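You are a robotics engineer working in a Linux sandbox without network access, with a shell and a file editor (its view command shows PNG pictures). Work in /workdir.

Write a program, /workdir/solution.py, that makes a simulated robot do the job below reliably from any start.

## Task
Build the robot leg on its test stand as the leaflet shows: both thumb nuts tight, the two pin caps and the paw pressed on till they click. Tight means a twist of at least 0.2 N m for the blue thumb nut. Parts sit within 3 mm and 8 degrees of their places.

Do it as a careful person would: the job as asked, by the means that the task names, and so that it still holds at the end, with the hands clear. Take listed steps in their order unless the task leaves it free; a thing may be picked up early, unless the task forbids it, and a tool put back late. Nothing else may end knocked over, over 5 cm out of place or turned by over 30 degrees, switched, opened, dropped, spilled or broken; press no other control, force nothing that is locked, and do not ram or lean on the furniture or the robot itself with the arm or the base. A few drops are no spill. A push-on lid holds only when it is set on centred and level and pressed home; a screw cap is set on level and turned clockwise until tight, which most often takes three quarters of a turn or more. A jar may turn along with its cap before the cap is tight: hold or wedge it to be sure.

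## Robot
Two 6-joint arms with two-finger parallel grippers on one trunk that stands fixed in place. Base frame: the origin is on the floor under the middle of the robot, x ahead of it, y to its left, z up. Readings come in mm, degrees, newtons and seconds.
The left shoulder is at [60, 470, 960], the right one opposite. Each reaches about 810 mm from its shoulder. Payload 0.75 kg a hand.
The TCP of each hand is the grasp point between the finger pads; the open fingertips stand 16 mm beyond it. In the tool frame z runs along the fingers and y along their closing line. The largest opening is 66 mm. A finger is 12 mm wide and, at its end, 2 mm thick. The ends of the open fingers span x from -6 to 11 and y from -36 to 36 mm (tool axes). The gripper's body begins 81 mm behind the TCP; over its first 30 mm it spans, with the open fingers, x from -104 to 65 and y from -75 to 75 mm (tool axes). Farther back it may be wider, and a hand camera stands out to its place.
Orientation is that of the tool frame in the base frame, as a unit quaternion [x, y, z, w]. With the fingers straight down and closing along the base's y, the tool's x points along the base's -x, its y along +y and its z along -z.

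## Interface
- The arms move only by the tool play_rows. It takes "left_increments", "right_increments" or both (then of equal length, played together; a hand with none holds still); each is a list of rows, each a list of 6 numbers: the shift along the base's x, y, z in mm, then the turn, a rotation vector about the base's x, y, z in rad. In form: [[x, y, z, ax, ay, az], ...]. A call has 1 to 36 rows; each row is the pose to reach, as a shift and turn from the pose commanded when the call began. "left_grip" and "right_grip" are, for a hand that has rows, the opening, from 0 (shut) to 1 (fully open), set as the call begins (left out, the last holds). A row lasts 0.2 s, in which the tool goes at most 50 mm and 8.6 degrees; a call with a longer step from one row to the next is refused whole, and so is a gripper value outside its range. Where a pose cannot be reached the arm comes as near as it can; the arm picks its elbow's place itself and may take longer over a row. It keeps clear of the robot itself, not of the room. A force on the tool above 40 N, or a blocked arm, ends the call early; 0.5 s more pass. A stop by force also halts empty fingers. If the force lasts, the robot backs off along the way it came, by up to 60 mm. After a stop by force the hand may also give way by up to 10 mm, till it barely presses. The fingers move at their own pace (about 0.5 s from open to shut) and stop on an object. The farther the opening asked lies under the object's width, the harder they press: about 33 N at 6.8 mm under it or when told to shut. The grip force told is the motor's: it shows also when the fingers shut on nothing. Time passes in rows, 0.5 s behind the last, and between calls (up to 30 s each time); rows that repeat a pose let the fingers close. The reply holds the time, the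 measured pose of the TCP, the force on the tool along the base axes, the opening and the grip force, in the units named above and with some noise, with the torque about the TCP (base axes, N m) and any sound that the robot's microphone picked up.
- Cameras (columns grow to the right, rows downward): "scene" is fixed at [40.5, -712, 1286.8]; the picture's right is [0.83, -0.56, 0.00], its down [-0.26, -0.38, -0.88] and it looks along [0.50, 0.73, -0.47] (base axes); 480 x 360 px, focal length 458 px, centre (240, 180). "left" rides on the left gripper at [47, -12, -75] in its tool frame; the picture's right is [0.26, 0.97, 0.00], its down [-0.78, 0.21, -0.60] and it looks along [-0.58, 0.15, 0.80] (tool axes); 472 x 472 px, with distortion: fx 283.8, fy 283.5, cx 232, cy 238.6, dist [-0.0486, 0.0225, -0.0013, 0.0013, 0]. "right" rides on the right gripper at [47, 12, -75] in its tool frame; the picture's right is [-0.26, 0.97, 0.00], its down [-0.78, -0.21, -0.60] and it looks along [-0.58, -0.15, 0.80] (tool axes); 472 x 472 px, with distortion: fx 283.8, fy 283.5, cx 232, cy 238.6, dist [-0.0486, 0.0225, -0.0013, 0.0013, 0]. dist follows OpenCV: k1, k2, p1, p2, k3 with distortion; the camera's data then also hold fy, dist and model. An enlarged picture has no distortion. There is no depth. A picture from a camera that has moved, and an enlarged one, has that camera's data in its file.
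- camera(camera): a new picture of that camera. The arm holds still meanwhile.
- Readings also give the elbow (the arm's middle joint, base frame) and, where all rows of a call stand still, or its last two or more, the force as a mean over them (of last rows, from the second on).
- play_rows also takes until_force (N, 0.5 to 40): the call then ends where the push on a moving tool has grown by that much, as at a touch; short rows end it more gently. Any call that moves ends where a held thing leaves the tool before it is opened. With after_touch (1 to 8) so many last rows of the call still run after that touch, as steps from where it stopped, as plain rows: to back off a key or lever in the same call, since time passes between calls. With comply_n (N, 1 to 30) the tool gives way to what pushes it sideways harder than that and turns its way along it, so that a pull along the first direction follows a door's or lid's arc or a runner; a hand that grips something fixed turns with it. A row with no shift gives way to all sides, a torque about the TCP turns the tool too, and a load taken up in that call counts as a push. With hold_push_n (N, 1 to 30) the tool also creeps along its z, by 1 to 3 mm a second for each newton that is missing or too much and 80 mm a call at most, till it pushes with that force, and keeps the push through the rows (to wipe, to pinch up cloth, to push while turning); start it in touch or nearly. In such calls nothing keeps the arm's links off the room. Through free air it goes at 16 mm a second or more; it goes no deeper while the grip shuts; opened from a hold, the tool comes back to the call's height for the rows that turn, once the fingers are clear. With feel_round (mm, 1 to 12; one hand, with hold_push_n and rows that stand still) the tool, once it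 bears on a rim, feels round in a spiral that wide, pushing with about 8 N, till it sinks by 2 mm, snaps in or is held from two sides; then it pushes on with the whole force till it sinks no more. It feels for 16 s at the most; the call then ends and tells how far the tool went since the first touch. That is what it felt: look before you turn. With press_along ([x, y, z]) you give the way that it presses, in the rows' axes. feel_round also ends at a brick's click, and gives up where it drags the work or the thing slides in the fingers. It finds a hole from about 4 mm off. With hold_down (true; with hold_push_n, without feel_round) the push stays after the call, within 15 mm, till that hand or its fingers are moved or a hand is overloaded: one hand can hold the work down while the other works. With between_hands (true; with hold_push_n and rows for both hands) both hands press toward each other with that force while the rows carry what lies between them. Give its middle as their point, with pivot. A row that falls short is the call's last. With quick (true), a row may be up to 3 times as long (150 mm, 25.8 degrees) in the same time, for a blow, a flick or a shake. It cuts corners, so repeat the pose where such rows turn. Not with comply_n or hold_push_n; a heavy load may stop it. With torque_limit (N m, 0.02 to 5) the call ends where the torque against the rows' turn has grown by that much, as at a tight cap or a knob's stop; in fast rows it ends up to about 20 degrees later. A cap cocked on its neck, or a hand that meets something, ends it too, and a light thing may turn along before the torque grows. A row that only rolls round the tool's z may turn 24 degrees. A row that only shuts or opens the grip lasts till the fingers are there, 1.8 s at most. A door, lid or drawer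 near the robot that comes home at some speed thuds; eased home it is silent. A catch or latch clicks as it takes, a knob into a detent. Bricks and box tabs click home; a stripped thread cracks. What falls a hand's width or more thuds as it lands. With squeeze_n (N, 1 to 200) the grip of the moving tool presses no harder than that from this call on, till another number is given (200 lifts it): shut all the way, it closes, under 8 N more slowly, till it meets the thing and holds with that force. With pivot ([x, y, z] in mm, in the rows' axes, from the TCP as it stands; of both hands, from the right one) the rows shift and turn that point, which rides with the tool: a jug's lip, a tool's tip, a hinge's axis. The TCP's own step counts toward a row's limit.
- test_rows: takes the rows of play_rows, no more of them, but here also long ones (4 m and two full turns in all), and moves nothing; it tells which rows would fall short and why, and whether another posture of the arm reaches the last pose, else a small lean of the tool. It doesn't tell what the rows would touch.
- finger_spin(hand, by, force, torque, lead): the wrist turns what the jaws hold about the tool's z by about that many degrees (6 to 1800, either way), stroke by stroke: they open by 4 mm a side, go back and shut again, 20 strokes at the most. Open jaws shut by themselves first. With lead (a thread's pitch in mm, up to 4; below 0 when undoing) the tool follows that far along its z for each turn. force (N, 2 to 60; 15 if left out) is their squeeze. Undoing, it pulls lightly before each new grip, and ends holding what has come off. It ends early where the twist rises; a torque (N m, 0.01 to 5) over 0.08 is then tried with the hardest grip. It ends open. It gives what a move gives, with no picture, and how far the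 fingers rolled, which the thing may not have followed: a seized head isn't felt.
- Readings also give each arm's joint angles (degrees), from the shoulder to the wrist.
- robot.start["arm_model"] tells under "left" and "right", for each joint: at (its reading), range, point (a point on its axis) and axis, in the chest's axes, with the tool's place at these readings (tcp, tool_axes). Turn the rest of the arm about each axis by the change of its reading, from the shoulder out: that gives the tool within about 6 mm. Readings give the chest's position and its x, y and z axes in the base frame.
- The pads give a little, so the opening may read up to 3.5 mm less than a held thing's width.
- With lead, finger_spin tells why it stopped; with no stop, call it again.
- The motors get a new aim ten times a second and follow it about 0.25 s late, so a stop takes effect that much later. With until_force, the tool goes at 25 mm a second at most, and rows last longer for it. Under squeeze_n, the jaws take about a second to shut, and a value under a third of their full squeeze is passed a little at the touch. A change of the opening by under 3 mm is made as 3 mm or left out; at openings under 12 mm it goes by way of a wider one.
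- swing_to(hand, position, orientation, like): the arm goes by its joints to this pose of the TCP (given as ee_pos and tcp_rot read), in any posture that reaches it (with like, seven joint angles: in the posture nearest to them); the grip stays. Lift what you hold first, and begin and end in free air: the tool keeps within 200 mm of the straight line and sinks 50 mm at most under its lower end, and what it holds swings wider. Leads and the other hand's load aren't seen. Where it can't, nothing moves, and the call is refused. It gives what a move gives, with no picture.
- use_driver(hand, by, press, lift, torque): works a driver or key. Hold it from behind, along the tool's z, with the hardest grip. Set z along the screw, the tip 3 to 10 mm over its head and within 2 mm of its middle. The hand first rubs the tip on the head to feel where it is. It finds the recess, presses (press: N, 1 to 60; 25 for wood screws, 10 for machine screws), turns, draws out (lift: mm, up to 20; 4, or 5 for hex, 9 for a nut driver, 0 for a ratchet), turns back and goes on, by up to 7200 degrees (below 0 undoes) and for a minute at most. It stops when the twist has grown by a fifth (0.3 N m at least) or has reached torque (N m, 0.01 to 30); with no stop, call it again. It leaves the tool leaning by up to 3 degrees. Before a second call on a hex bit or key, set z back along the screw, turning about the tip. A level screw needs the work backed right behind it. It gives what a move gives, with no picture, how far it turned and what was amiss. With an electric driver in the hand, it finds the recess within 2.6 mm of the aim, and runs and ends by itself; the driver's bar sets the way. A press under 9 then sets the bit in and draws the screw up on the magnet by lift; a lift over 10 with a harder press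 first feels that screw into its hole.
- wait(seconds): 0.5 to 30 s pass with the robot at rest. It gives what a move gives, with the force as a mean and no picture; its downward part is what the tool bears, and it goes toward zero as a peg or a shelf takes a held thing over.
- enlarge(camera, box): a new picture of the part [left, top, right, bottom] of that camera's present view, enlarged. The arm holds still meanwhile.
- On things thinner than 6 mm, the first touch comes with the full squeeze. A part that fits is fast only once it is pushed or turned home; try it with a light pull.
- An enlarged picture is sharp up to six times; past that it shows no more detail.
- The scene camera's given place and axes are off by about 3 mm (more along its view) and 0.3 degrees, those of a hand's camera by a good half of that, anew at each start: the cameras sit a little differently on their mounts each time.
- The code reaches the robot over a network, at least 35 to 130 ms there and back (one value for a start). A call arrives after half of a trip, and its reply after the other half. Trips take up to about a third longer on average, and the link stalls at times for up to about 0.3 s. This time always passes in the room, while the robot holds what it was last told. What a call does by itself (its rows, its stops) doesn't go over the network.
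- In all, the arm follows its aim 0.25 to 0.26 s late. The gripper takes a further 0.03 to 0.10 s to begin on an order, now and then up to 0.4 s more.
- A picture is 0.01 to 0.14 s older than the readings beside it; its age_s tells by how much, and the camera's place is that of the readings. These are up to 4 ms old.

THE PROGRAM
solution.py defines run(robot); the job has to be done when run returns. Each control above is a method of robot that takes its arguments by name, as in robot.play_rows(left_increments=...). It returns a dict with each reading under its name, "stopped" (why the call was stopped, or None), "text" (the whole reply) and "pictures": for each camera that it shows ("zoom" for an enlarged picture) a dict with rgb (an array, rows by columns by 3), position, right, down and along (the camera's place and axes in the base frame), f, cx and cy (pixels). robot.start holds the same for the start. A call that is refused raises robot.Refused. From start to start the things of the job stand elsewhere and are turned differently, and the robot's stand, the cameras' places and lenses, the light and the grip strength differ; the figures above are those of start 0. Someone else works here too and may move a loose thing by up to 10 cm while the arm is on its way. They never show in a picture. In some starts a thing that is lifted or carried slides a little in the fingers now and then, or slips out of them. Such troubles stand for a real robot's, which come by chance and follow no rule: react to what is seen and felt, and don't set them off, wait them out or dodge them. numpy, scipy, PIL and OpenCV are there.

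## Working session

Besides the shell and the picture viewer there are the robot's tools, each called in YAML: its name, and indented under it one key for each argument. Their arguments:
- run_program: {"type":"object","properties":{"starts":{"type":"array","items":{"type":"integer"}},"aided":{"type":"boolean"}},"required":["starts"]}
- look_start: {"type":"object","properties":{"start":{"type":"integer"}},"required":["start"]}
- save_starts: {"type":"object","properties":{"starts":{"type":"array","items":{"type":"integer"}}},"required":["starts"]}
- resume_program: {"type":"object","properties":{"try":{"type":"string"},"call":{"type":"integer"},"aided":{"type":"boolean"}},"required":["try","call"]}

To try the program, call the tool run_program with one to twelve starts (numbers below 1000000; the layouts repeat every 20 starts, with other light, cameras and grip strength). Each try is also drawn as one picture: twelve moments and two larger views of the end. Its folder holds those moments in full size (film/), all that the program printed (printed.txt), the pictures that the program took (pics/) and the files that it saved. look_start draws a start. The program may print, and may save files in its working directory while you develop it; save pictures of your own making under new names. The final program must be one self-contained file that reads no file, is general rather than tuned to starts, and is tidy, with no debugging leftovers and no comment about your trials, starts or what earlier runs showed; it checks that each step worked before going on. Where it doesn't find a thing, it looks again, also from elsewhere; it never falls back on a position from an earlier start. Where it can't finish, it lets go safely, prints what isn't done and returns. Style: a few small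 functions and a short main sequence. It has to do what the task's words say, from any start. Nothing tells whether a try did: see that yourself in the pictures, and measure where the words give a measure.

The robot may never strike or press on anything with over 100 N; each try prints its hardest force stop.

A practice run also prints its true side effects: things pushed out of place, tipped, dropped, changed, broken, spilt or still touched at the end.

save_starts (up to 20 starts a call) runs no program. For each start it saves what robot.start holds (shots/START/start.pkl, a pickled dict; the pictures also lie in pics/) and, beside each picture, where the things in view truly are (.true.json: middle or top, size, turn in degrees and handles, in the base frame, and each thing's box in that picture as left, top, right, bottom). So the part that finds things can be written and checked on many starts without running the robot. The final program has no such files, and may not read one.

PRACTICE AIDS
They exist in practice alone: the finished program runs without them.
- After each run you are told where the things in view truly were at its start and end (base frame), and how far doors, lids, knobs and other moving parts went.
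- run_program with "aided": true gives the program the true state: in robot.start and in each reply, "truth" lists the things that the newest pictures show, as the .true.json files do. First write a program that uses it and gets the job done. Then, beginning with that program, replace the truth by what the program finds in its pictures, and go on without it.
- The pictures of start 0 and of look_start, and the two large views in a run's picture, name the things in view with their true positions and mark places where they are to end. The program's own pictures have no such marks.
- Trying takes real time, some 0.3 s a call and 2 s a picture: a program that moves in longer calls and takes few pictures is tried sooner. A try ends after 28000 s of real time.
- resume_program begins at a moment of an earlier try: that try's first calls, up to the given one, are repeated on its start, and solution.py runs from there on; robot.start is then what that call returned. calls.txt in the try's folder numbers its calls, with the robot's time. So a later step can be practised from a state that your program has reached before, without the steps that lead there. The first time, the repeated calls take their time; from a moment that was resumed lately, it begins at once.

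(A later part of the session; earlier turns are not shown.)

```bash
cd /workdir && cat src/c_fit.py src/d_parts.py src/e_colour.py
```

```text
# ---------------------------------------------------------------- fitting shapes to pictures


class View:
    """An enlarged picture from a hand's camera, with the arm's readings at that moment."""

    def __init__(self, picture, arm):
        self.rgb, self.arm, self.opening = np.asarray(picture["rgb"]), arm, arm.opening
        self.q = backward(inv(arm.shoulder) @ camera_pose(picture) @ inv(arm.told_mount))
        self.f, self.centre = picture["f"], np.array([picture["cx"], picture["cy"]]) - .5
        self.size = np.array(self.rgb.shape[1::-1])
        self.blurred, self.colours = {}, None
        self.place()

    def place(self):
        self.tool = self.arm.tool(self.q)
        self.T = self.tool @ self.arm.mount
        self.screens = [(FINGER, self.tool @ T, self.arm.blind) for T in fingers(self.opening)]

    @classmethod
    def foreseen(cls, arm, tool):
        """What the hand's camera would take in with the tool at this pose."""
        view = cls.__new__(cls)
        view.arm, view.q, view.opening = arm, arm.joints(tool), arm.opening
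        view.f, view.centre, view.size = 281, np.array([232, 238]), np.array([472, 472])
        view.place()
        return view

    def project(self, points):
        c = apply(inv(self.T), points)
        return c[..., :2] / np.maximum(c[..., 2:], 1) * self.f + self.centre, c

    def rays(self, pixels):
        d = (np.asarray(pixels, float) - self.centre) / self.f
        return np.concatenate([d, np.ones_like(d[..., :1])], -1) @ self.T[:3, :3].T

    def on_level(self, pixels, z):
        d = self.rays(pixels)
        return self.T[:3, 3] + d * (z - self.T[2, 3]) / np.minimum(d[..., 2:], -1e-3)

    def sample(self, pixels, blur=1.):
        if blur not in self.blurred:
            self.blurred[blur] = cv2.GaussianBlur(np.sqrt(self.rgb.astype("f4") + 12), (0, 0), blur)
        return cv2.remap(self.blurred[blur], pixels.astype("f4"), None, cv2.INTER_LINEAR, borderMode=cv2.BORDER_REPLICATE)

    def shows(self, points, screens=(), border=4):
        pixels, c = self.project(points)
        seen = (c[:, 2] > 15) & (pixels > border).all(1) & (pixels < self.size - 1 - border).all(1)
        for shape, T, margin in [*screens, *self.screens]:
            back = inv(T)
            seen[seen] = ~shape.hides(apply(back, points[seen]), apply(back, self.T[:3, 3]), margin)
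        return seen


class Edges:
    """For each edge point of a shape that a view shows, the colour steps found across it."""

    def __init__(self, view, shape, T, reach, screens=(), most=500):
        index = shape.outline(apply(inv(T), view.T[:3, 3]))
        index = index[view.shows(apply(T, shape.points[index]), [(shape, T, -.1), *screens])]
        self.index = index = index[::len(index) // most + 1]
        self.view, self.local = view, shape.points[index]
        points = apply(T, self.local)
        self.pixels, c = view.project(points)
        along = unit(view.project(points + shape.tangents[index] @ T[:3, :3].T * .1)[0] - self.pixels)
        self.normals = along[:, ::-1] * [1, -1]
        self.scale = view.f / c[:, 2]
        self.offsets = self.weights = np.zeros((0, 5))
        if not len(index):
            return
        pixels = reach * np.median(self.scale)
        step = int(np.clip(pixels // 12 + 1, 1, 6))
        across = np.arange(-int(pixels / step) - 4, int(pixels / step) + 5) * step
        line = self.pixels[:, None] + across[:, None] * self.normals[:, None]
        profile = sum(view.sample(line + s * step * along[:, None], .7 * step) for s in (-2, 0, 2)) / 3
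        slope = norm(profile[:, 2:] - profile[:, :-2], axis=2)
        left, mid, right = slope[:, :-2], slope[:, 1:-1], slope[:, 2:]
        floor = np.percentile(slope, 25, axis=1, keepdims=True)
        peak = np.where((mid > left) & (mid >= right), np.maximum(mid - floor - .08, 0), 0)
        place = across[2:-2] + step * .5 * (left - right) / np.minimum(left + right - 2 * mid, -1e-6)
        best = np.argsort(-peak, axis=1)[:, :5]
        self.offsets = np.take_along_axis(place, best, 1)
        strength = np.take_along_axis(peak, best, 1)
        self.weights = strength / (strength + .5)

    def match(self, T, tolerance):
        """Misses (mm), their weights and their change with a step of T."""
        points = apply(T, self.local)
        pixels, c = self.view.project(points)
        shift = np.sum((pixels - self.pixels) * self.normals, 1)
        misses = (self.offsets - shift[:, None]) / self.scale[:, None]
        width = np.maximum(tolerance, 1 / self.scale)[:, None]
        weights = self.weights / (1 + (misses / width) ** 2) ** 2
        pick = np.arange(len(points)), weights.argmax(1)
        across = np.c_[self.normals, -np.sum(self.normals * c[:, :2], 1) / c[:, 2]] @ self.view.T[:3, :3].T
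        return misses[pick], weights[pick], np.c_[across, np.cross(points - T[:3, 3], across)]


def spread(shift, turn):
    """Information matrix of a pose known to so many mm and degrees (one number or three each)."""
    return np.diag(np.r_[np.ones(3) * shift, np.ones(3) * turn * DEG] ** -2.)


class Fit:
    """The pose near a guess at which a shape's edges lie best on those of the views."""

    def __init__(self, shape, guess, views, prior, reach=4., screens=(), finest=.15, anchor=None):
        self.T = guess
        anchor = guess if anchor is None else anchor
        while True:
            edges = [Edges(view, shape, self.T, reach, screens) for view in views]
            for tolerance in np.array([.6, .5, .4, .3]) * reach:
                misses, weights, slopes = map(np.concatenate, zip(*[e.match(self.T, tolerance) for e in edges]))
                noise = np.concatenate([np.maximum(tolerance, 1.5 / e.scale) for e in edges])
                pull = slopes.T * weights / noise ** 2 / 2
                self.information = pull @ slopes
                self.T = moved(self.T, np.linalg.solve(self.information + prior, pull @ misses + prior @ gap(anchor, self.T)))
            if reach * .3 <= finest:
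                break
            reach = max(reach / 2, finest / .3 - 1e-9)
        self.count = len(weights)
        self.score = weights.sum() / (len(weights) + 10)



# ---------------------------------------------------------------- the things, each in its own frame

TABLE = 740
MID, SHAFT, KNEE = 107, 52, 167         # along the thigh from the hip stud
LEVER = -11.83, 25.38                   # the crank's pin from the shaft, and the shin's from the knee
BEAM = flat(0, 0, 0, -40)               # the shin's beam from the knee
FOOT = apply(BEAM, (100, 0, 0))[:2]


def disc(colour, r, z, x=0, y=0, facing=1):
    return colour, ring(r, z, x, y, 24), Z * facing


def block(colour, x0, x1, y0, y1, z0, z1, T=np.eye(4)):
    return colour, apply(T, slab(z0, z1, rect(x0, x1, y0, y1)))


def barrel(colour, r, height, low, high):
    return colour, lathe([(r - low, 0), (r, low + .01), (r, height - high), (r - high, height)])


FORK = flat(KNEE, 0, 0) @ BEAM
STAND = Shape([("black", slab(0, 10, *[ring(10, 0, x, y) for x in (-8, 252) for y in (-75, 41)])),
               *[(None, slab(10, 38, ring(8, 0, x))) for x in (0, MID)],
               *[(None, pin(2.95, 38, 84, x)) for x in (0, MID)],
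               *[("grey", slab(10, z, ring(6, 0, x + LEVER[0], LEVER[1]))) for x, z in ((SHAFT, 55), (KNEE, 48))],
               block("grey", 67.2, 108.6, -13.3, 13.3, 10, 48, FORK),
               *[block("grey", 67.2, 79, 9 * s, 13.3 * s, 48, 55, FORK) for s in (1, -1)]],
              [("white", rect(12, 112, -73.7, -60.5, 10), Z)], spacing=2)
BOARD = Shape([block("green", -125, 125, -140, 140, 0, 11), block("grey", -125, 125, 134, 140, 11, 26.7)], spacing=3)
LEAFLET = Shape([("white", np.vstack([rect(0, 150, -210, 210), rect(148, 150, -210, 210, 260)]))], spacing=5)
LEAFLET_FOOT = Shape([block("white", 0, 60, -210, 210, 0, 1), block("wood", -25, 0, -210, 210, 0, 1)], spacing=20)
FRAME = Shape([("slate", slab(0, 8, ring(14, 0), ring(14, 0, KNEE), rect(41, 72.6, -17.5, 17.5))),
               (None, pin(3.9, 8, 33.5, KNEE))],
              [disc("black", 3.15, 8), disc("black", 3.15, 8, MID), (None, rect(21.7, 62.3, -10.3, 10.3, 8), Z)], spacing=1.5)
ROD = Shape([("orange", slab(0, 6, ring(7, 0), ring(7, 0, KNEE - SHAFT)))],
            [disc(None, 3.18, 6, x) for x in (0, KNEE - SHAFT)], spacing=1.5)
COVER = Shape([("white", slab(0, 6, ring(12.5, 0), ring(12.5, 0, KNEE)))],
              [disc(None, r, 6, x) for r, x in ((3.15, 0), (3.15, MID), (4.1, KNEE))], spacing=1.5)
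SHIN = Shape([("grey", slab(0, 15, ring(16, 0))), ("grey", slab(0, 15, ring(12.4, 0), ring(7, 0, *LEVER))),
              ("grey", apply(BEAM, slab(0, 15, rect(0, .1, -13.1, 13.1), rect(54.9, 55, -8.3, 8.3)))),
              block("grey", 54, 100, -8.3, 8.3, 0, 15, BEAM), ("grey", slab(0, 15, ring(11, 0, *FOOT))),
              (None, pin(2.95, 15, 28, *LEVER)), (None, pin(3.95, 15, 25, *FOOT))],
             [disc(None, 11.2, 15)], spacing=1.5)
SERVO = Shape([block("black", -19.7, 19.7, -9.9, 9.9, 0, 34), block("black", -26.5, 26.5, -9.2, 9.2, 27, 29.6),
               ("brass", slab(34, 44, ring(4.62, 0, 10, n=6)))],
              [*[disc("brass", 2.13, 29.6, 24 * s, 5 * t) for s in (1, -1) for t in (1, -1)],
               *[("purple", rect(-19.7, 19.7, 5.7, 27, 9.9 * s)[:, [0, 2, 1]], s * Y) for s in (1, -1)],
               *[("purple", rect(-9.9, 9.9, 5.7, 27, 19.7 * s)[:, [2, 0, 1]], s * X) for s in (1, -1)]])
CRANK = Shape([("orange", slab(0, 8, ring(9.5, 0), ring(7, 0, *LEVER))), (None, pin(2.95, 8, 21, *LEVER))],
              [(None, ring(4.8, 8, n=6), Z), (None, ring(4.8, 0, n=6), -Z)])
BEARING = Shape([barrel(None, 11, 7, .6, .6)],
                [disc(colour, r, z, facing=s) for z, s in ((7, 1), (0, -1))
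                 for colour, r in (("blue", 9.2), (None, 6.05), (None, 4))])
SPACER = Shape([barrel(None, 7.55, 20, .7, .7)], [disc(None, 3.25, 20), disc(None, 3.25, 0, facing=-1)])
CAP = Shape([barrel("white", 8, 10.5, 0, 1.4)], [disc(None, 3.2, 0, facing=-1)])
NUT = Shape([("blue", lathe([(12.9, 5.5), (12.9, 14), (11.9, 14.9)])), ("brass", slab(0, 5.5, ring(6.7, 0)))],
            [disc(None, 3.3, 14.9), disc(None, 3.3, 0, facing=-1)])
PAW = Shape([("black", lathe([(15.9, 0), (16, 13.2), (13, 17.6)]))], [disc("black", 4.2, 0, facing=-1)])

FINGER = Shape([("black", np.vstack([rect(-2.2, 7.9, 0, 1.4, 17), rect(-22.2, 20.3, 5, 27.8, -45)])),
                block("black", -22, 29, 4, 32, -85, -45)], spacing=2)
PALM = Shape([block("black", -25, 33, -78, 78, -115, -78), block("black", 30, 68, -38, 38, -100, -62),
              block("black", -106, -45, -28, 28, -155, -100), block("black", -45, 45, -45, 45, -240, -115)], spacing=7)
MIRROR = np.diag([1., -1, 1, 1])


def fingers(opening):
    """Both fingers' poses in the tool's frame."""
    return [side @ pose(Y * opening / 2) for side in (np.eye(4), MIRROR)]


# ---------------------------------------------------------------- finding things by their colours

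# brightness, red over green and blue over green (logarithms), against the green of the boards
PALETTE = dict(green=(0, 0, 0), wood=(.08, .28, -.12), black=(-.85, .15, .11), white=(.3, .17, .07),
               grey=(-.1, .1, .14), slate=(-.54, .03, .23), blue=(-.25, -.22, .55), orange=(-.3, .7, -.52),
               purple=(-.78, .44, .5), brass=(-.2, .36, -.38))
ALIKE = dict(black=["slate"], slate=["black", "grey"], white=["grey"], grey=["white", "slate"], purple=["black"],
             brass=["orange", "wood"], orange=["brass"], steel=["white", "grey", "slate", "black"])
COLOURS = list(PALETTE)


def tones(rgb):
    x = np.log(cv2.GaussianBlur(rgb.astype("f4"), (0, 0), .8) + 10)
    return np.dstack([x.mean(2), x[..., 0] - x[..., 1], x[..., 2] - x[..., 1]])


def board_green(views):
    """The tone of the boards in one camera's views of the table."""
    seen = np.vstack([tones(view.rgb)[:230:3, ::3].reshape(-1, 3) for view in views])
    seen = seen[seen[:, 0] > np.percentile(seen[:, 0], 35)]
    green = np.median(seen[seen[:, 1:].sum(1) < np.percentile(seen[:, 1:].sum(1), 15)], 0)
    for _ in range(3):
        green = np.median(seen[norm(seen[:, 1:] - green[1:], axis=1) < .08], 0)
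    return green


def paint(view, shape, T, shrink=1):
    """The shape's coloured faces as polygons in the view, the nearest last."""
    eye = view.T[:3, 3]
    faces = sorted(zip(shape.colours, shape.solids), key=lambda solid: apply(T, solid[1])[:, 2].max())
    faces += [(c, points) for c, points, normal in shape.marks if T[:3, :3] @ normal @ (eye - apply(T, points[0])) > 0]
    return [(c, cv2.convexHull((view.project(apply(T, points))[0] / shrink).round().clip(-3000, 3000).astype("i4")))
            for c, points in faces]


def colour_map(view):
    """Each pixel's colour, as an index into the palette; -1 where the fingers are."""
    if view.colours is None:
        tone, palette = tones(view.rgb) - view.arm.green, np.array(list(PALETTE.values()), "f4")
        ground = (norm(tone[..., None, 1:] - palette[:2, 1:], axis=3).min(2) < .05) & (tone[..., 0] > -.7)
        if ground.mean() > .05:
            tone[..., 0] -= np.median(tone[ground, 0])
        view.colours = np.argmin([np.square((tone - p) * np.float32([.25, 1, 1])).sum(2) for p in palette], 0)
        ahead = view.T[:3, 3] + 150 * unit(view.rays(np.mgrid[2:view.size[1]:4, 2:view.size[0]:4][::-1].transpose(1, 2, 0)))
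        shown = view.shows(ahead.reshape(-1, 3), border=0).reshape(ahead.shape[:2])
        view.colours[cv2.resize(shown.astype("u1"), tuple(view.size), interpolation=cv2.INTER_NEAREST) == 0] = -1
    return view.colours


def evidence(view, colour, shrink=1):
    """How much each pixel speaks for or against this colour."""
    worth = [1 if c == colour else .4 if c in ALIKE.get(colour, ()) else -1 if c in ("green", "wood") else -.4
             for c in COLOURS]
    return cv2.blur(np.float32([*worth, 0])[colour_map(view)], (shrink, shrink))[::shrink, ::shrink]


def match(view, shape, guesses, reach, shrink=1, evidence=evidence):
    """Slides the shape over the view from each guess; gives (share of it seen in its colours, pose), best first."""
    maps, results = {}, []
    for T in guesses:
        middle = apply(T, shape.middle)
        pixel, c = view.project(middle)
        scale = view.f / max(c[2], 50) / shrink
        r, rim = int(reach * scale) + 1, int(min(12, shape.radius / 4) * scale) + 1
        faces = [(colour or "steel", polygon) for colour, polygon in paint(view, shape, T, shrink)]
        corners = np.vstack([polygon for _, polygon in faces])[:, 0]
        low = np.maximum(corners.min(0) - rim, -r)
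        size = np.maximum(np.minimum(corners.max(0) + rim + 1, view.size // shrink + r) - low, 1)
        colours = list(dict(faces))
        labels = np.zeros(size[::-1], "u1")
        for colour, polygon in faces:
            cv2.fillConvexPoly(labels, polygon - low.astype("i4"), colours.index(colour) + 1)
        halo = (cv2.dilate(labels, np.ones((2 * rim + 1,) * 2, "u1")) > 0) & (labels == 0)
        score = -1e-3 * norm(np.mgrid[-r:r + 1, -r:r + 1], axis=0) / r * (labels > 0).sum()
        for k, colour in enumerate(colours):
            if colour not in maps:
                maps[colour] = evidence(view, colour, shrink)
            part = cv2.warpAffine(maps[colour], np.c_[np.eye(2), r - low], tuple(map(int, size + 2 * r)))
            score += cv2.matchTemplate(part, np.float32(labels == k + 1), cv2.TM_CCORR)
            if k == 0:
                score -= cv2.matchTemplate(np.maximum(part, 0), np.float32(halo), cv2.TM_CCORR)
        shift = (np.array(np.unravel_index(score.argmax(), score.shape)[::-1]) - r) * shrink
        results.append((score.max() / scale ** 2, pose(view.on_level(pixel + shift, middle[2]) - middle) @ T))
    return sorted(results, key=lambda result: -result[0])


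class Overview(View):
    """The table from high above, pieced together from several views."""

    def __init__(self, views):
        self.views, self.T = views, pose((520, 80, TABLE + 4000), np.diag([1., -1, -1]))
        self.f, self.size = 1000, np.array([170, 300])
        self.centre = self.size / 2
        ground = self.on_level(np.mgrid[:300, :170].transpose(1, 2, 0)[..., ::-1], TABLE + 8)
        self.lookups = [view.project(ground)[0].astype("f4") for view in views]

    def evidence(self, _, colour, shrink):
        layers = [cv2.remap(evidence(view, colour), at, None, cv2.INTER_NEAREST) for view, at in zip(self.views, self.lookups)]
        return np.float32(np.sum(layers, 0) / (np.count_nonzero(layers, 0) + .5))

    def find(self, shape, x, y, reach, yaws):
        guesses = [flat(x, y, TABLE, yaw) @ pose(-shape.middle * [1, 1, 0]) for yaw in yaws]
        return match(self, shape, guesses, reach, evidence=self.evidence)
```

```bash
cd /workdir && cat src/f_calib.py src/g_plan.py
```

```text
# ---------------------------------------------------------------- calibration

ERROR_SIZES = np.r_[1, 1, 1.5, 3, 3, 3, 10, 10, 5, .5, .5, 2, 2, 2, .25, .25, .25]


class Thing:
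    def __init__(self, name, shape, T=None):
        self.name, self.shape, self.T = name, shape, T


def sight(views, landmarks, search):
    """Where each view shows each landmark, from the camera, and how well that is known."""
    sightings = []
    for view, (k, thing) in itertools.product(views, enumerate(landmarks)):
        if view.shows(apply(thing.T, thing.shape.probes)).mean() < .25:
            continue
        T, reach = thing.T, 3
        if search:
            turned = [T @ pose(thing.shape.middle) @ flat(0, 0, 0, yaw) @ pose(-thing.shape.middle) for yaw in (-6, -3, 0, 3, 6)]
            T, reach = match(view, thing.shape, turned, search, 3)[0][1], 8
        others = [(other.shape, T @ inv(thing.T) @ other.T, 2) for other in landmarks if other is not thing]
        fit = Fit(thing.shape, T, [view], spread(reach, reach / 5), reach, others, finest=.5)
        if fit.score > .25:
            known = inv(inv(fit.information + spread(500, 50)) + inv(spread(.3, .07)))
            sightings.append((view, k, inv(view.T) @ fit.T, known))
    return sightings


def calibrate(arms, views, landmarks, sightings):
    """Fits the arms' errors and the landmarks' places to the sightings; gives the share that then agree."""
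    size = 34 + 3 * len(landmarks)
    for tolerance in 30, 15, 8, 5, 4, 4:
        H = np.diag(np.r_[ERROR_SIZES, ERROR_SIZES, [100, 100, 1] * len(landmarks)] ** -2.)
        b = -H @ np.r_[arms[0].errors, arms[1].errors, np.zeros(size - 34)]
        misses = []
        for view, k, seen, known in sightings:
            view.place()
            A, first = np.zeros((6, size)), 17 * arms.index(view.arm)
            A[:, first:first + 17] = view.arm.slopes(view.q, landmarks[k].T[:3, 3])
            A[[0, 1, 5], 34 + 3 * k + np.arange(3)] = -1
            miss = gap(landmarks[k].T, view.T @ seen)
            misses.append(np.sqrt(miss @ known @ miss))
            pull = A.T @ known / (1 + (misses[-1] / tolerance) ** 2) ** (1 + (tolerance < 10))
            H, b = H + pull @ A, b + pull @ miss
        step = np.linalg.solve(H, b)
        for arm, change in zip(arms, step[:34].reshape(2, 17)):
            arm.errors += change
        for thing, (x, y, turn) in zip(landmarks, step[34:].reshape(-1, 3)):
            thing.T = moved(thing.T, np.r_[x, y, 0, 0, 0, turn])
    for view in views:
        view.place()
    calibrate.C, calibrate.s = np.sqrt(np.diag(inv(H))), sightings  # DEV
    return np.array(misses)


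# ---------------------------------------------------------------- choosing grips


def turns(axis, step, about=(0, 0, 0)):
    return np.array([pose(about, rot(axis * a * DEG)) @ pose(-np.array(about)) for a in range(0, 360, step)])


class Kind:
    """A kind of part: the ways to grip it, and the poses in which it looks and fits the same (twins).

    A pinch is its middle, the closing line's yaw, the part's width there, and the length and height of the faces.
    """

    def __init__(self, shape, pinches, twins=np.eye(4)[None]):
        self.shape, self.twins, self.round = shape, twins, len(twins) > 8
        grips = []
        for (middle, yaw, width, length, height), turn in itertools.product(pinches, turns(Y, 10)):
            R = rot(Z * (yaw - 90) * DEG) @ turn[:3, :3]
            face = np.array([(x, 0, z) for x in np.arange(-length / 2, length / 2 + .1, 2)
                             for z in np.arange(.5 - height / 2, height / 2)]) @ turn[:3, :3]
            for x, z in itertools.product((-2, 3, 8), (17, 15, 13.5, 12, 10, 8, 5, 1)):
                u, _, w = (face + (x, 0, z)).T
                depth = np.min([16.5 - w, w + 6, u + 2.2 - .3 * (w - 17), 7.9 - .2 * (w - 17) - u], 0)
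                held = np.clip(depth / 2 + .5, 0, 1).sum() / min(length / 2 + 1, 4)
                if held > 3:
                    cost = .03 * max(9 - held, 0) ** 2 + .01 * abs(x - 3) + .01 * abs(z - 9) + .1 * pinches.index((middle, yaw, width, length, height))
                    grips.append((pose(middle - R @ (x, 0, z), R), width, cost))
        grips = [grip for grip in grips if self.clears_hand(*grip[:2])]
        self.grips, self.widths, self.costs = map(np.array, zip(*grips))
        if not self.round:
            self.grips = np.vstack([self.grips, self.grips @ flat(6, 0, 0, 180)])
            self.widths, self.costs = np.tile(self.widths, 2), np.tile(self.costs, 2)

    def clears_hand(self, grip, width):
        points = apply(inv(grip), self.shape.probes[::3])
        return self.round or PALM.distance(points).min() > 4 and not any(
            FINGER.inside(apply(inv(T), points)).any() for T in fingers(width + 2))


ROUND = turns(Z, 15)
KINDS = dict(
    frame=Kind(FRAME, [((x, 0, 4), 90, w, 16, 8) for x, w in ((60, 35), (85, 34.2), (125, 31.2))]),
    servo=Kind(SERVO, [((0, 0, 25), 90, 19.8, 30, 17)]),
    crank=Kind(CRANK, [((0, 0, 4), 25, 19, 0, 8)]),
    bearing=Kind(BEARING, [((0, 0, 3.5), 90, 22, 0, 7)], np.vstack([ROUND, ROUND @ turns(X, 180, BEARING.middle)[1]])),
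    shin=Kind(SHIN, [((0, 0, 7.5), yaw, 32, 0, 15) for yaw in (45, 25, 65)] + [((46, -38.6, 8), 50, 16.6, 10, 14)]),
    rod=Kind(ROD, [((x, 0, 3), 90, 14, 16, 6) for x in (57.5, 37.5, 77.5)], turns(Z, 180, ROD.middle)),
    cap=Kind(CAP, [((0, 0, 5), 90, 16, 0, 9)], ROUND),
    spacer=Kind(SPACER, [((0, 0, z), 90, 15.1, 0, 12) for z in (14, 6)], np.vstack([ROUND, ROUND @ turns(X, 180, SPACER.middle)[1]])),
    cover=Kind(COVER, [((x, 0, 3), 90, 25, 16, 6) for x in (60, 83, 120)]),
    nut=Kind(NUT, [((0, 0, 10), 90, 25.8, 0, 9)], ROUND),
    paw=Kind(PAW, [((0, 0, 7), 90, 32, 0, 13)], ROUND))

SLACK = 7           # by how much the fingers open beyond a part's width
SKIN = np.array([(x + (z - 17) * dx, y + (17 - z) * dy, z) for z in (17, 14.5, 12, 8, 4, -1, -7, -14, -22, -32, -45)
                 for x, dx in ((-2.5, .32), (3, .06), (8.2, -.2)) for y, dy in ((0, .05), (1.8, .43))])


class Ground:
    """How high things stand on the table, cell by cell, also grown sideways by some margins."""
    CORNER, SIZE = np.array([100, -620]), (850, 1350)

    def __init__(self, things):
        heights = np.full(self.SIZE, TABLE, "f4")
        for thing in things:
            for solid, planes in zip(thing.shape.solids, thing.shape.planes):
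                outline = (apply(thing.T, solid)[:, :2] - self.CORNER).round().astype("i4")
                low, high = outline.min(0).clip(0, self.SIZE), (outline.max(0) + 1).clip(0, self.SIZE)
                if (high > low).all():
                    covered = cv2.fillConvexPoly(np.zeros(high - low, "u1"), cv2.convexHull((outline - low)[:, ::-1].astype("i4")), 1)
                    cells = np.argwhere(covered) + low
                    roofs = planes @ inv(thing.T)
                    roofs = roofs[roofs[:, 2] > .2]
                    top = (-((cells + self.CORNER) @ roofs[:, :2].T + roofs[:, 3]) / roofs[:, 2]).min(1, initial=apply(thing.T, solid)[:, 2].max())
                    np.maximum.at(heights, tuple(cells.T), top)
        self.grown = {r: cv2.dilate(heights, cv2.getStructuringElement(cv2.MORPH_ELLIPSE if r < 9 else cv2.MORPH_RECT, (2 * r + 1,) * 2))
                      for r in (1, 3, 6, 10, 25)}

    def depths(self, T, points, margins):
        """How far each pose would have to rise for these points of it to clear everything, for each margin."""
        points = T[..., :3, :3].astype("f4") @ points.swapaxes(-1, -2).astype("f4") + T[..., :3, 3:].astype("f4")
        i, j = [(points[..., k, :] - (self.CORNER[k] - .5).astype("f4")).astype("i4").clip(0, self.SIZE[k] - 1) for k in (0, 1)]
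        cells = i * self.SIZE[1] + j
        return [(self.grown[r].take(cells) - points[..., 2, :]).max(-1) for r in margins]

    def crowding(self, T, widths, slack, drop=0):
        """What it costs that the hand comes near things at these poses, and by how much it has to stay higher."""
        open_finger = SKIN + Y * (widths[:, None, None] + slack) / 2
        tips = SKIN[:18] + Y * widths[:, None, None] / 2
        points = np.concatenate([open_finger, tips], 1)
        tight, near, wide = self.depths(T, np.concatenate([points, points * [1, -1, 1]], 1), (1, 3, 6))
        palm, = self.depths(T, PALM.probes, [10])
        rise = np.maximum(np.maximum(tight + 1, palm + 3), 0)
        cost = .25 * rise + .2 * (near + 1 - rise).clip(0, 4) + .05 * (wide + 1 - rise).clip(0, 4) + .04 * (palm + 15 - rise).clip(0)
        return np.where(rise > drop, np.inf, cost), rise


def strain(arm, T):
    """What it costs the arm to work at these poses and above them; infinite where it can't."""
    cost = 0
    for rise in 0, 55:
        q = arm.joints(pose(Z * rise) @ T)
        spare = np.minimum(q - LOWEST_JOINTS, HIGHEST_JOINTS - q)
        cost = cost + np.where(spare.min(-1) > 0, ((1 - spare / [10, 10, 30, 25, 15, 12]).clip(0) ** 2).sum(-1), np.inf)
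    sight = -(T[..., 2, :3] @ unit(Z * 13 - arm.seat[:3, 3]))
    return cost + 1.5 * (1 + T[..., 2, 2]) + 3 * (.85 - sight).clip(0) ** 2 + .15 * (q[..., 3] / 90) ** 2


def options(arms, ground, kind, T, grips, widths, drop=0):
    """For each arm and grip, the least cost of holding the part so at T, with the tool's pose and its rise."""
    tools = T @ kind.twins[:, None] @ grips
    costs, rises = np.full((len(arms), *tools.shape[:2]), np.inf), np.zeros(tools.shape[:2])
    chosen = (tools[..., 2, 2] < -.4) & (abs(tools[..., 2, 1]) < np.maximum(abs(tools[..., 2, 1]).min() + .15, .2))
    if chosen.any():
        costs[:, chosen] = [strain(arm, tools[chosen]) for arm in arms]
        chosen = np.isfinite(costs).any(0)
    if chosen.any():
        crowding, rises[chosen] = ground.crowding(tools[chosen], np.broadcast_to(widths, chosen.shape)[chosen], SLACK, drop)
        costs[:, chosen] += crowding
    best = costs.argmin(1), np.arange(len(grips))
    return costs.min(1), tools[best], rises[best]
```

```bash
cd /workdir && cat src/h_cell.py src/i_build.py
```

```text
# ---------------------------------------------------------------- the work place

# point looked at, distance, roll and lean of the hand
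SURVEY = dict(
    left=[((440, 410), 330, 0, (0, 0)), ((430, 380), 300, 110, (0, -15)), ((470, 400), 300, -100, (20, 10)),
          ((400, 130), 360, -20, (-5, 0)), ((470, 80), 330, 130, (20, 10)), ((440, 60), 340, -110, (15, -20)),
          ((540, 60), 360, 30, (15, 15)), ((330, 40), 330, 70, (5, -15))],
    right=[((340, -240), 330, -40, (0, 0)), ((450, -280), 300, 100, (5, -15)), ((600, -230), 330, -20, (5, 0)),
           ((440, -170), 300, -130, (20, 15)), ((340, -60), 330, 40, (0, -10)), ((460, 40), 360, 130, (25, 10)),
           ((580, -70), 340, -70, (15, 0)), ((410, -170), 310, -10, (-8, 0))])
DOWN = np.diag([-1., 1, -1])


class Trouble(Exception):
    """A step did not work."""


def raised(T, height):
    return pose(Z * height) @ T


def viewing(arm, point, distance, roll, lean):
    """The tool's pose from which its camera has the point in the free upper half of its picture."""
    reach = point - arm.shoulder[:3, 3]
    R = rot(Z * np.arctan2(reach[1], reach[0])) @ rot(np.r_[lean[1], -lean[0], 0] * DEG) @ rot(Z * roll * DEG) @ DOWN
    return pose(point - R @ (unit(np.array([-.27, 0, 1])) * distance + arm.mount[:3, 3]), R)


class Cell:
    """Both arms and all that is known about the things on the table."""

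    def __init__(self, robot):
        self.arms = [Arm(robot, "left"), Arm(robot, "right")]
        self.things, self.parked = [], set()

    def ground(self, without=None):
        return Ground([thing for thing in self.things if thing is not without and thing.T is not None])

    def screens(self, without=None, margin=.5):
        return [(thing.shape, thing.T, margin) for thing in self.things if thing is not without and thing.T is not None]

    def park(self, arm):
        if arm not in self.parked:
            self.travel(arm, pose((280, 440 * arm.sign, 1120), DOWN), park=True)
            self.parked.add(arm)

    def travel(self, arm, T, load=None, grip=None, park=False):
        """Takes the hand, and a part in it, to T over everything on the table."""
        if not park:
            self.park(self.arms[arm is self.arms[0]])
            self.parked.discard(arm)
        ground, finger = self.ground(load), SKIN + Y * 33
        hand = np.vstack([finger, finger * [1, -1, 1], SKIN, PALM.probes])
        if load:
            hand = np.vstack([hand, apply(inv(load.grip), load.shape.probes)])

        def rise(tool):
            return max(ground.depths(tool, hand, [25])[0] + 15, TABLE + 60 - apply(tool, hand)[:, 2].min(), 0)

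        def joints(tool):
            return arm.joints(tool).clip(LOWEST_JOINTS, HIGHEST_JOINTS)

        start, end = joints(raised(arm.tool(), rise(arm.tool()))), joints(raised(T, rise(T)))
        path = np.linspace(start, end, int((abs(end - start) * [1, 1, 1, .5, .5, .5]).max() / 3) + 2)
        for q in [*path, *path]:
            q[1] += rise(arm.tool(q)) / forward(q)[1][2, 1]
        arm.play([q + arm.sag(q) + arm.trim for q in [*path, path[-1]]], grip)
        if not park:
            arm.move(T, pace=20)

    def survey(self):
        """Looks over the table with both hands, finds the stand and the boards, and from them the arms' errors."""
        views = []
        for arm in self.arms:
            for point, *posture in SURVEY[arm.side]:
                self.travel(arm, viewing(arm, np.array([*point, TABLE + 10.]), *posture), grip=66)
                views.append(arm.look())
            arm.green = board_green(views[-len(SURVEY[arm.side]):])
        overview = Overview(views)
        self.stand = Thing("stand", STAND, overview.find(STAND, 480, 110, 200, range(0, 360, 6))[0][1])
        self.boards = [Thing("board", BOARD, overview.find(BOARD, 480, y, 140, range(-120, -59, 5))[0][1]) for y in (390, -190)]
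        landmarks = [self.stand, *self.boards]
        for search in 45, 15, 0:
            agreed = calibrate(self.arms, views, landmarks, sight(views, landmarks, search))
        for arm in self.arms:
            arm.blind = 1.5
        for view in views:
            view.place()
        foot = Overview(views).find(LEAFLET_FOOT, 720, 110, 130, range(-15, 16, 5))[0][1]
        self.things = [*landmarks, Thing("leaflet", LEAFLET, foot)]
        log('agreed', len(agreed), (agreed < 4).sum(), foot[:2, 3])  # DEV
        return views

    def resting_places(self, part, ground):
        """Poses in which the part could be put down for a new grip, where both arms reach it."""
        near_edge = min(apply(board.T, board.shape.corners)[:, 0].min() for board in self.boards)
        cells = np.mgrid[near_edge:620:5, -200:240:5].reshape(2, -1).T.astype(int)
        heights = ground.grown[1]
        steps = cv2.morphologyEx(heights, cv2.MORPH_GRADIENT, np.ones((3, 3))) > .5
        room = cv2.distanceTransform((~steps).astype("u1"), cv2.DIST_L2, 3)[tuple((cells - ground.CORNER).T)]
        level = heights[tuple((cells - ground.CORNER).T)]
        far = np.max([norm(cells - arm.shoulder[:2, 3], axis=1) for arm in self.arms], 0)
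        on_stand = STAND.inside(apply(inv(self.stand.T), np.c_[cells, level - 1]))
        best = np.argmax(np.minimum(room - part.shape.radius, 40) - (far - 560).clip(0) / 4 - 40 * on_stand - 1e3 * (level > TABLE + 12))
        ups = [Z] if part.T[2, 2] > -.3 or part.name in ("bearing", "spacer") else [Z, Y]
        for up in ups:
            for yaw in [0] if part.kind.round and up is Z else range(0, 360, 30):
                T = flat(*cells[best], level[best], yaw) @ pose(R=swing(up, Z)) @ pose(-part.shape.middle)
                yield raised(T, level[best] - apply(T, part.shape.corners)[:, 2].min())

    def route(self, part, goal, drop):
        """The arm and grip with which to take the part, and the pose to take it to: the goal or a resting place."""
        kind, ground = part.kind, self.ground(part)

        def costs(T, drop=0):
            return options(self.arms, ground, kind, T, kind.grips, kind.widths, drop)

        (take, tools, _), leave = costs(part.T), costs(goal, drop)[0] + kind.costs
        routes = [(take + leave, goal)]
        if routes[0][0].min() > leave.min() + 1.5:
            rests = list(self.resting_places(part, ground))
            holds = [costs(T)[0] for T in rests]
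            onward = [(hold + leave).min() + 1.2 for hold in holds]
            onward = [min(own, *[(hold + other + kind.costs).min() + then + 1.2 for other, then in zip(holds, onward)])
                      for hold, own in zip(holds, onward)]
            routes += [(take + hold + kind.costs + then, T) for hold, then, T in zip(holds, onward, rests)]
        cost, T = min(routes, key=lambda route: route[0].min())
        log('route', part.name, np.round([r[0].min() for r in routes], 1), leave.min(1))  # DEV
        if not np.isfinite(cost.min()):
            raise Trouble(f"no way to grip the {part.name}")
        a, g = np.unravel_index(cost.argmin(), cost.shape)
        return self.arms[a], tools[a, g], kind.widths[g], T

    def measure(self, part, views, shift, turn, reach):
        """Fits a thing that lies still to these views."""
        fit = Fit(part.shape, part.T, views, spread(shift, turn), reach, self.screens(part))
        log('  measure', part.name, round(fit.score, 2), fit.count, gap(fit.T, part.T) / [1, 1, 1, DEG, DEG, DEG])  # DEV
        return fit

    def measure_in_hand(self, arm, part, reach=4):
        guess = arm.tool() @ inv(part.grip)
        view = arm.look(apply(guess, part.shape.corners + unit(part.shape.corners - part.shape.middle) * reach))
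        fit = Fit(part.shape, view.tool @ inv(part.grip), [view], spread(reach / 3, reach / 2), reach)
        log('  in hand', part.name, round(fit.score, 2), fit.count, gap(fit.T, view.tool @ inv(part.grip)) / [1, 1, 1, DEG, DEG, DEG], arm.opening)  # DEV
        part.grip = inv(fit.T) @ view.tool
        return fit.score

    def pick(self, arm, part, tool, width):
        self.travel(arm, raised(tool, 45), grip=66)
        fit = self.measure(part, [arm.look(apply(part.T, part.shape.corners * 1.2))], (3, 3, .5), (.5, .5, 3), 5)
        tool, part.T = fit.T @ inv(part.T) @ tool, fit.T
        arm.move(raised(tool, 22), grip=width + SLACK + 2)
        arm.move(raised(tool, 8), pace=5)
        arm.move(raised(tool, 1), pace=4)
        arm.settle(tool, within=1, tries=2)
        log('  at grip', gap(arm.tool(), tool) / [1, 1, 1, DEG, DEG, DEG], 'tilt', round(np.arccos(-tool[2, 2]) / DEG), (inv(tool) @ part.T @ [*part.shape.middle, 1])[:3])  # DEV
        arm.grip(0)
        part.grip, part.width = inv(part.T) @ arm.tool(), width
        log('  shut', arm.opening, width, arm.reply[arm.side + '_grip_force'], gap(arm.tool(), tool)[:3])  # DEV
        arm.move(raised(arm.tool(), 40))
        part.T = None
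        self.measure_in_hand(arm, part)

    def hold_at(self, arm, part, goal, drop):
        """The tool's pose that sets the held part at the goal, and by how much it has to stay above that."""
        cost, tools, rises = options([arm], self.ground(part), part.kind, goal, part.grip[None], np.array([part.width]), drop + 3)
        if not np.isfinite(cost[0, 0]):
            raise Trouble(f"the {part.name} sits badly in the fingers")
        return tools[0, 0], rises[0, 0]

    def let_go(self, arm, part):
        part.T = arm.tool() @ inv(part.grip)
        arm.grip(part.width + SLACK)
        arm.move(raised(arm.tool(), 45))

    def put_down(self, arm, part, T):
        tool, _ = self.hold_at(arm, part, T, 0)
        self.travel(arm, raised(tool, 20), part)
        arm.move(raised(tool, 5), pace=5)
        arm.move(raised(tool, -1.5), pace=3, learn=False)
        log('  down', gap(arm.tool(), tool) / [1, 1, 1, DEG, DEG, DEG])  # DEV
        self.let_go(arm, part)
        part.T = tool @ inv(part.grip)


# ---------------------------------------------------------------- putting the parts in their places


class Step:
    """A part's place on the stand, the height over it at which it meets what guides it, and those guides."""

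    def __init__(self, name, x, y, z, entry, *guides):
        self.name, self.place, self.entry = name, flat(x, y, z), entry
        self.guides = [(guide, np.array([*point, z + entry])) for guide, *point in guides]


CRANK_PIN, SHIN_PIN = (SHAFT + LEVER[0], LEVER[1]), (KNEE + LEVER[0], LEVER[1])
FOOT_PIN, PRONGS = apply(FORK, [(100, 0, 0), (73, 0, 0)])[:, :2]
LEAFLET_STEPS = [
    Step("frame", 0, 0, 38, 46, ("stand", 0, 0), ("stand", MID, 0)),
    Step("servo", 42, 0, 19, 27, ("frame", 22, 0), ("frame", 62, 0)),
    Step("crank", SHAFT, 0, 55, 8, ("servo", SHAFT, 0)),
    Step("bearing", KNEE, 0, 46, 25.5, ("frame", KNEE, 0)),
    Step("shin", KNEE, 0, 48, 7, ("bearing", KNEE, 0), ("stand", *PRONGS)),
    Step("bearing", KNEE, 0, 57, 14.5, ("shin", KNEE, 0)),
    Step("rod", *CRANK_PIN, 63, 13, ("crank", *CRANK_PIN), ("shin", *SHIN_PIN)),
    *[Step("cap", *point, 69, 7, ("rod", *point)) for point in (CRANK_PIN, SHIN_PIN)],
    *[Step("spacer", x, 0, 46, 38, ("stand", x, 0)) for x in (0, MID)],
    Step("cover", 0, 0, 66, 18, ("stand", 0, 0), ("stand", MID, 0)),
    *[Step("nut", x, 0, 72, 12, ("cover", x, 0)) for x in (0, MID)],
    Step("paw", *FOOT_PIN, 63, 10, ("shin", *FOOT_PIN))]


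def vantage(cell, arm, part, hover, targets):
    """A pose beside the hover pose from which the camera sees most of the guides, past the held part."""
    def worth(tool):
        if not np.isfinite(strain(arm, raised(tool, -25))) or ground.depths(tool, hand, [6])[0] > -6:
            return 0
        view, seen = View.foreseen(arm, tool), []
        for thing, point in targets:
            points = apply(thing.T, thing.shape.probes)
            points = np.vstack([points[norm(points - point, axis=1) < 30][::2], ring(6, point[2], *point[:2], 12)])
            shown = view.shows(points, [(part.shape, tool @ inv(part.grip), 2)], 30)
            seen.append(shown.mean() + shown[-12:].mean())
        return np.sqrt(seen).mean() - norm(tool[:2, 3] - hover[:2, 3]) / 500

    ground, finger = cell.ground(part), SKIN + Y * arm.opening / 2
    hand = np.vstack([finger, finger * [1, -1, 1], PALM.probes, apply(inv(part.grip), part.shape.probes)])
    shifts = [Z * 0, *ring(20, 0, n=8), *ring(35, 5, n=12), *ring(50, 10, n=12)]
    return max((pose(shift) @ hover for shift in shifts), key=worth)


def aim(cell, arm, part, step, tool):
    """Looks at the guides and the held part, and gives the tool's pose that truly sets the one on the other."""
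    goal = tool @ inv(part.grip)
    targets = [(cell.built[guide], apply(cell.stand.T, point)) for guide, point in step.guides]
    cell.travel(arm, vantage(cell, arm, part, raised(tool, max(step.entry + 20, 42)), targets), part)
    cell.measure_in_hand(arm, part, 3)
    found = []
    for thing, point in targets:
        view = arm.look(ring(45 if thing is cell.stand else 28, point[2] - 12, *point[:2], 8))
        view.screens.append((part.shape, view.tool @ inv(part.grip), 1))
        fit = cell.measure(thing, [view], (.7, .7, .25), (.1, .1, .5), 2.5)
        found.append(apply(fit.T @ inv(thing.place), inv(cell.stand.T)[:3] @ [*point, 1]))
    meant, found = np.array([point for _, point in targets]), np.array(found)
    log('  guides', (found - meant).ravel())  # DEV
    turn = swing(*[unit((points[-1] - points[0]) * [1, 1, 0]) for points in (meant, found)])
    return pose(found.mean(0), turn) @ pose(-meant.mean(0)) @ goal, apply(inv(tool), meant)


def slide_in(arm, tool, entry, points):
    """Lowers the held part onto its guides, rubbing it lightly round on them till it drops in."""
    def show(t): log('  ', t, (apply(arm.tool(), points) - apply(tool, points)).ravel(), gap(arm.tool(), tool)[3:] / DEG, arm.reply.get(arm.side + '_force'), arm.reply['stopped'])  # DEV
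    arm.move(raised(tool, entry + 20), pace=12)
    arm.move(raised(tool, entry + 6), pace=5)
    arm.settle(raised(tool, entry + 4), points, .7, 3)
    show('settled')  # DEV
    arm.move(raised(tool, entry - 4), pace=2, learn=False)
    for radius in .5, 1, 1.4, 1.8, 2.3, 0:
        show(f'r{radius}')  # DEV
        height = (apply(arm.tool(), points) - apply(tool, points))[:, 2].mean()
        if height < entry - 2.5 or not radius:
            return height < entry - 2.5
        arm.bear(raised(tool, height), 1.2, radius)
```

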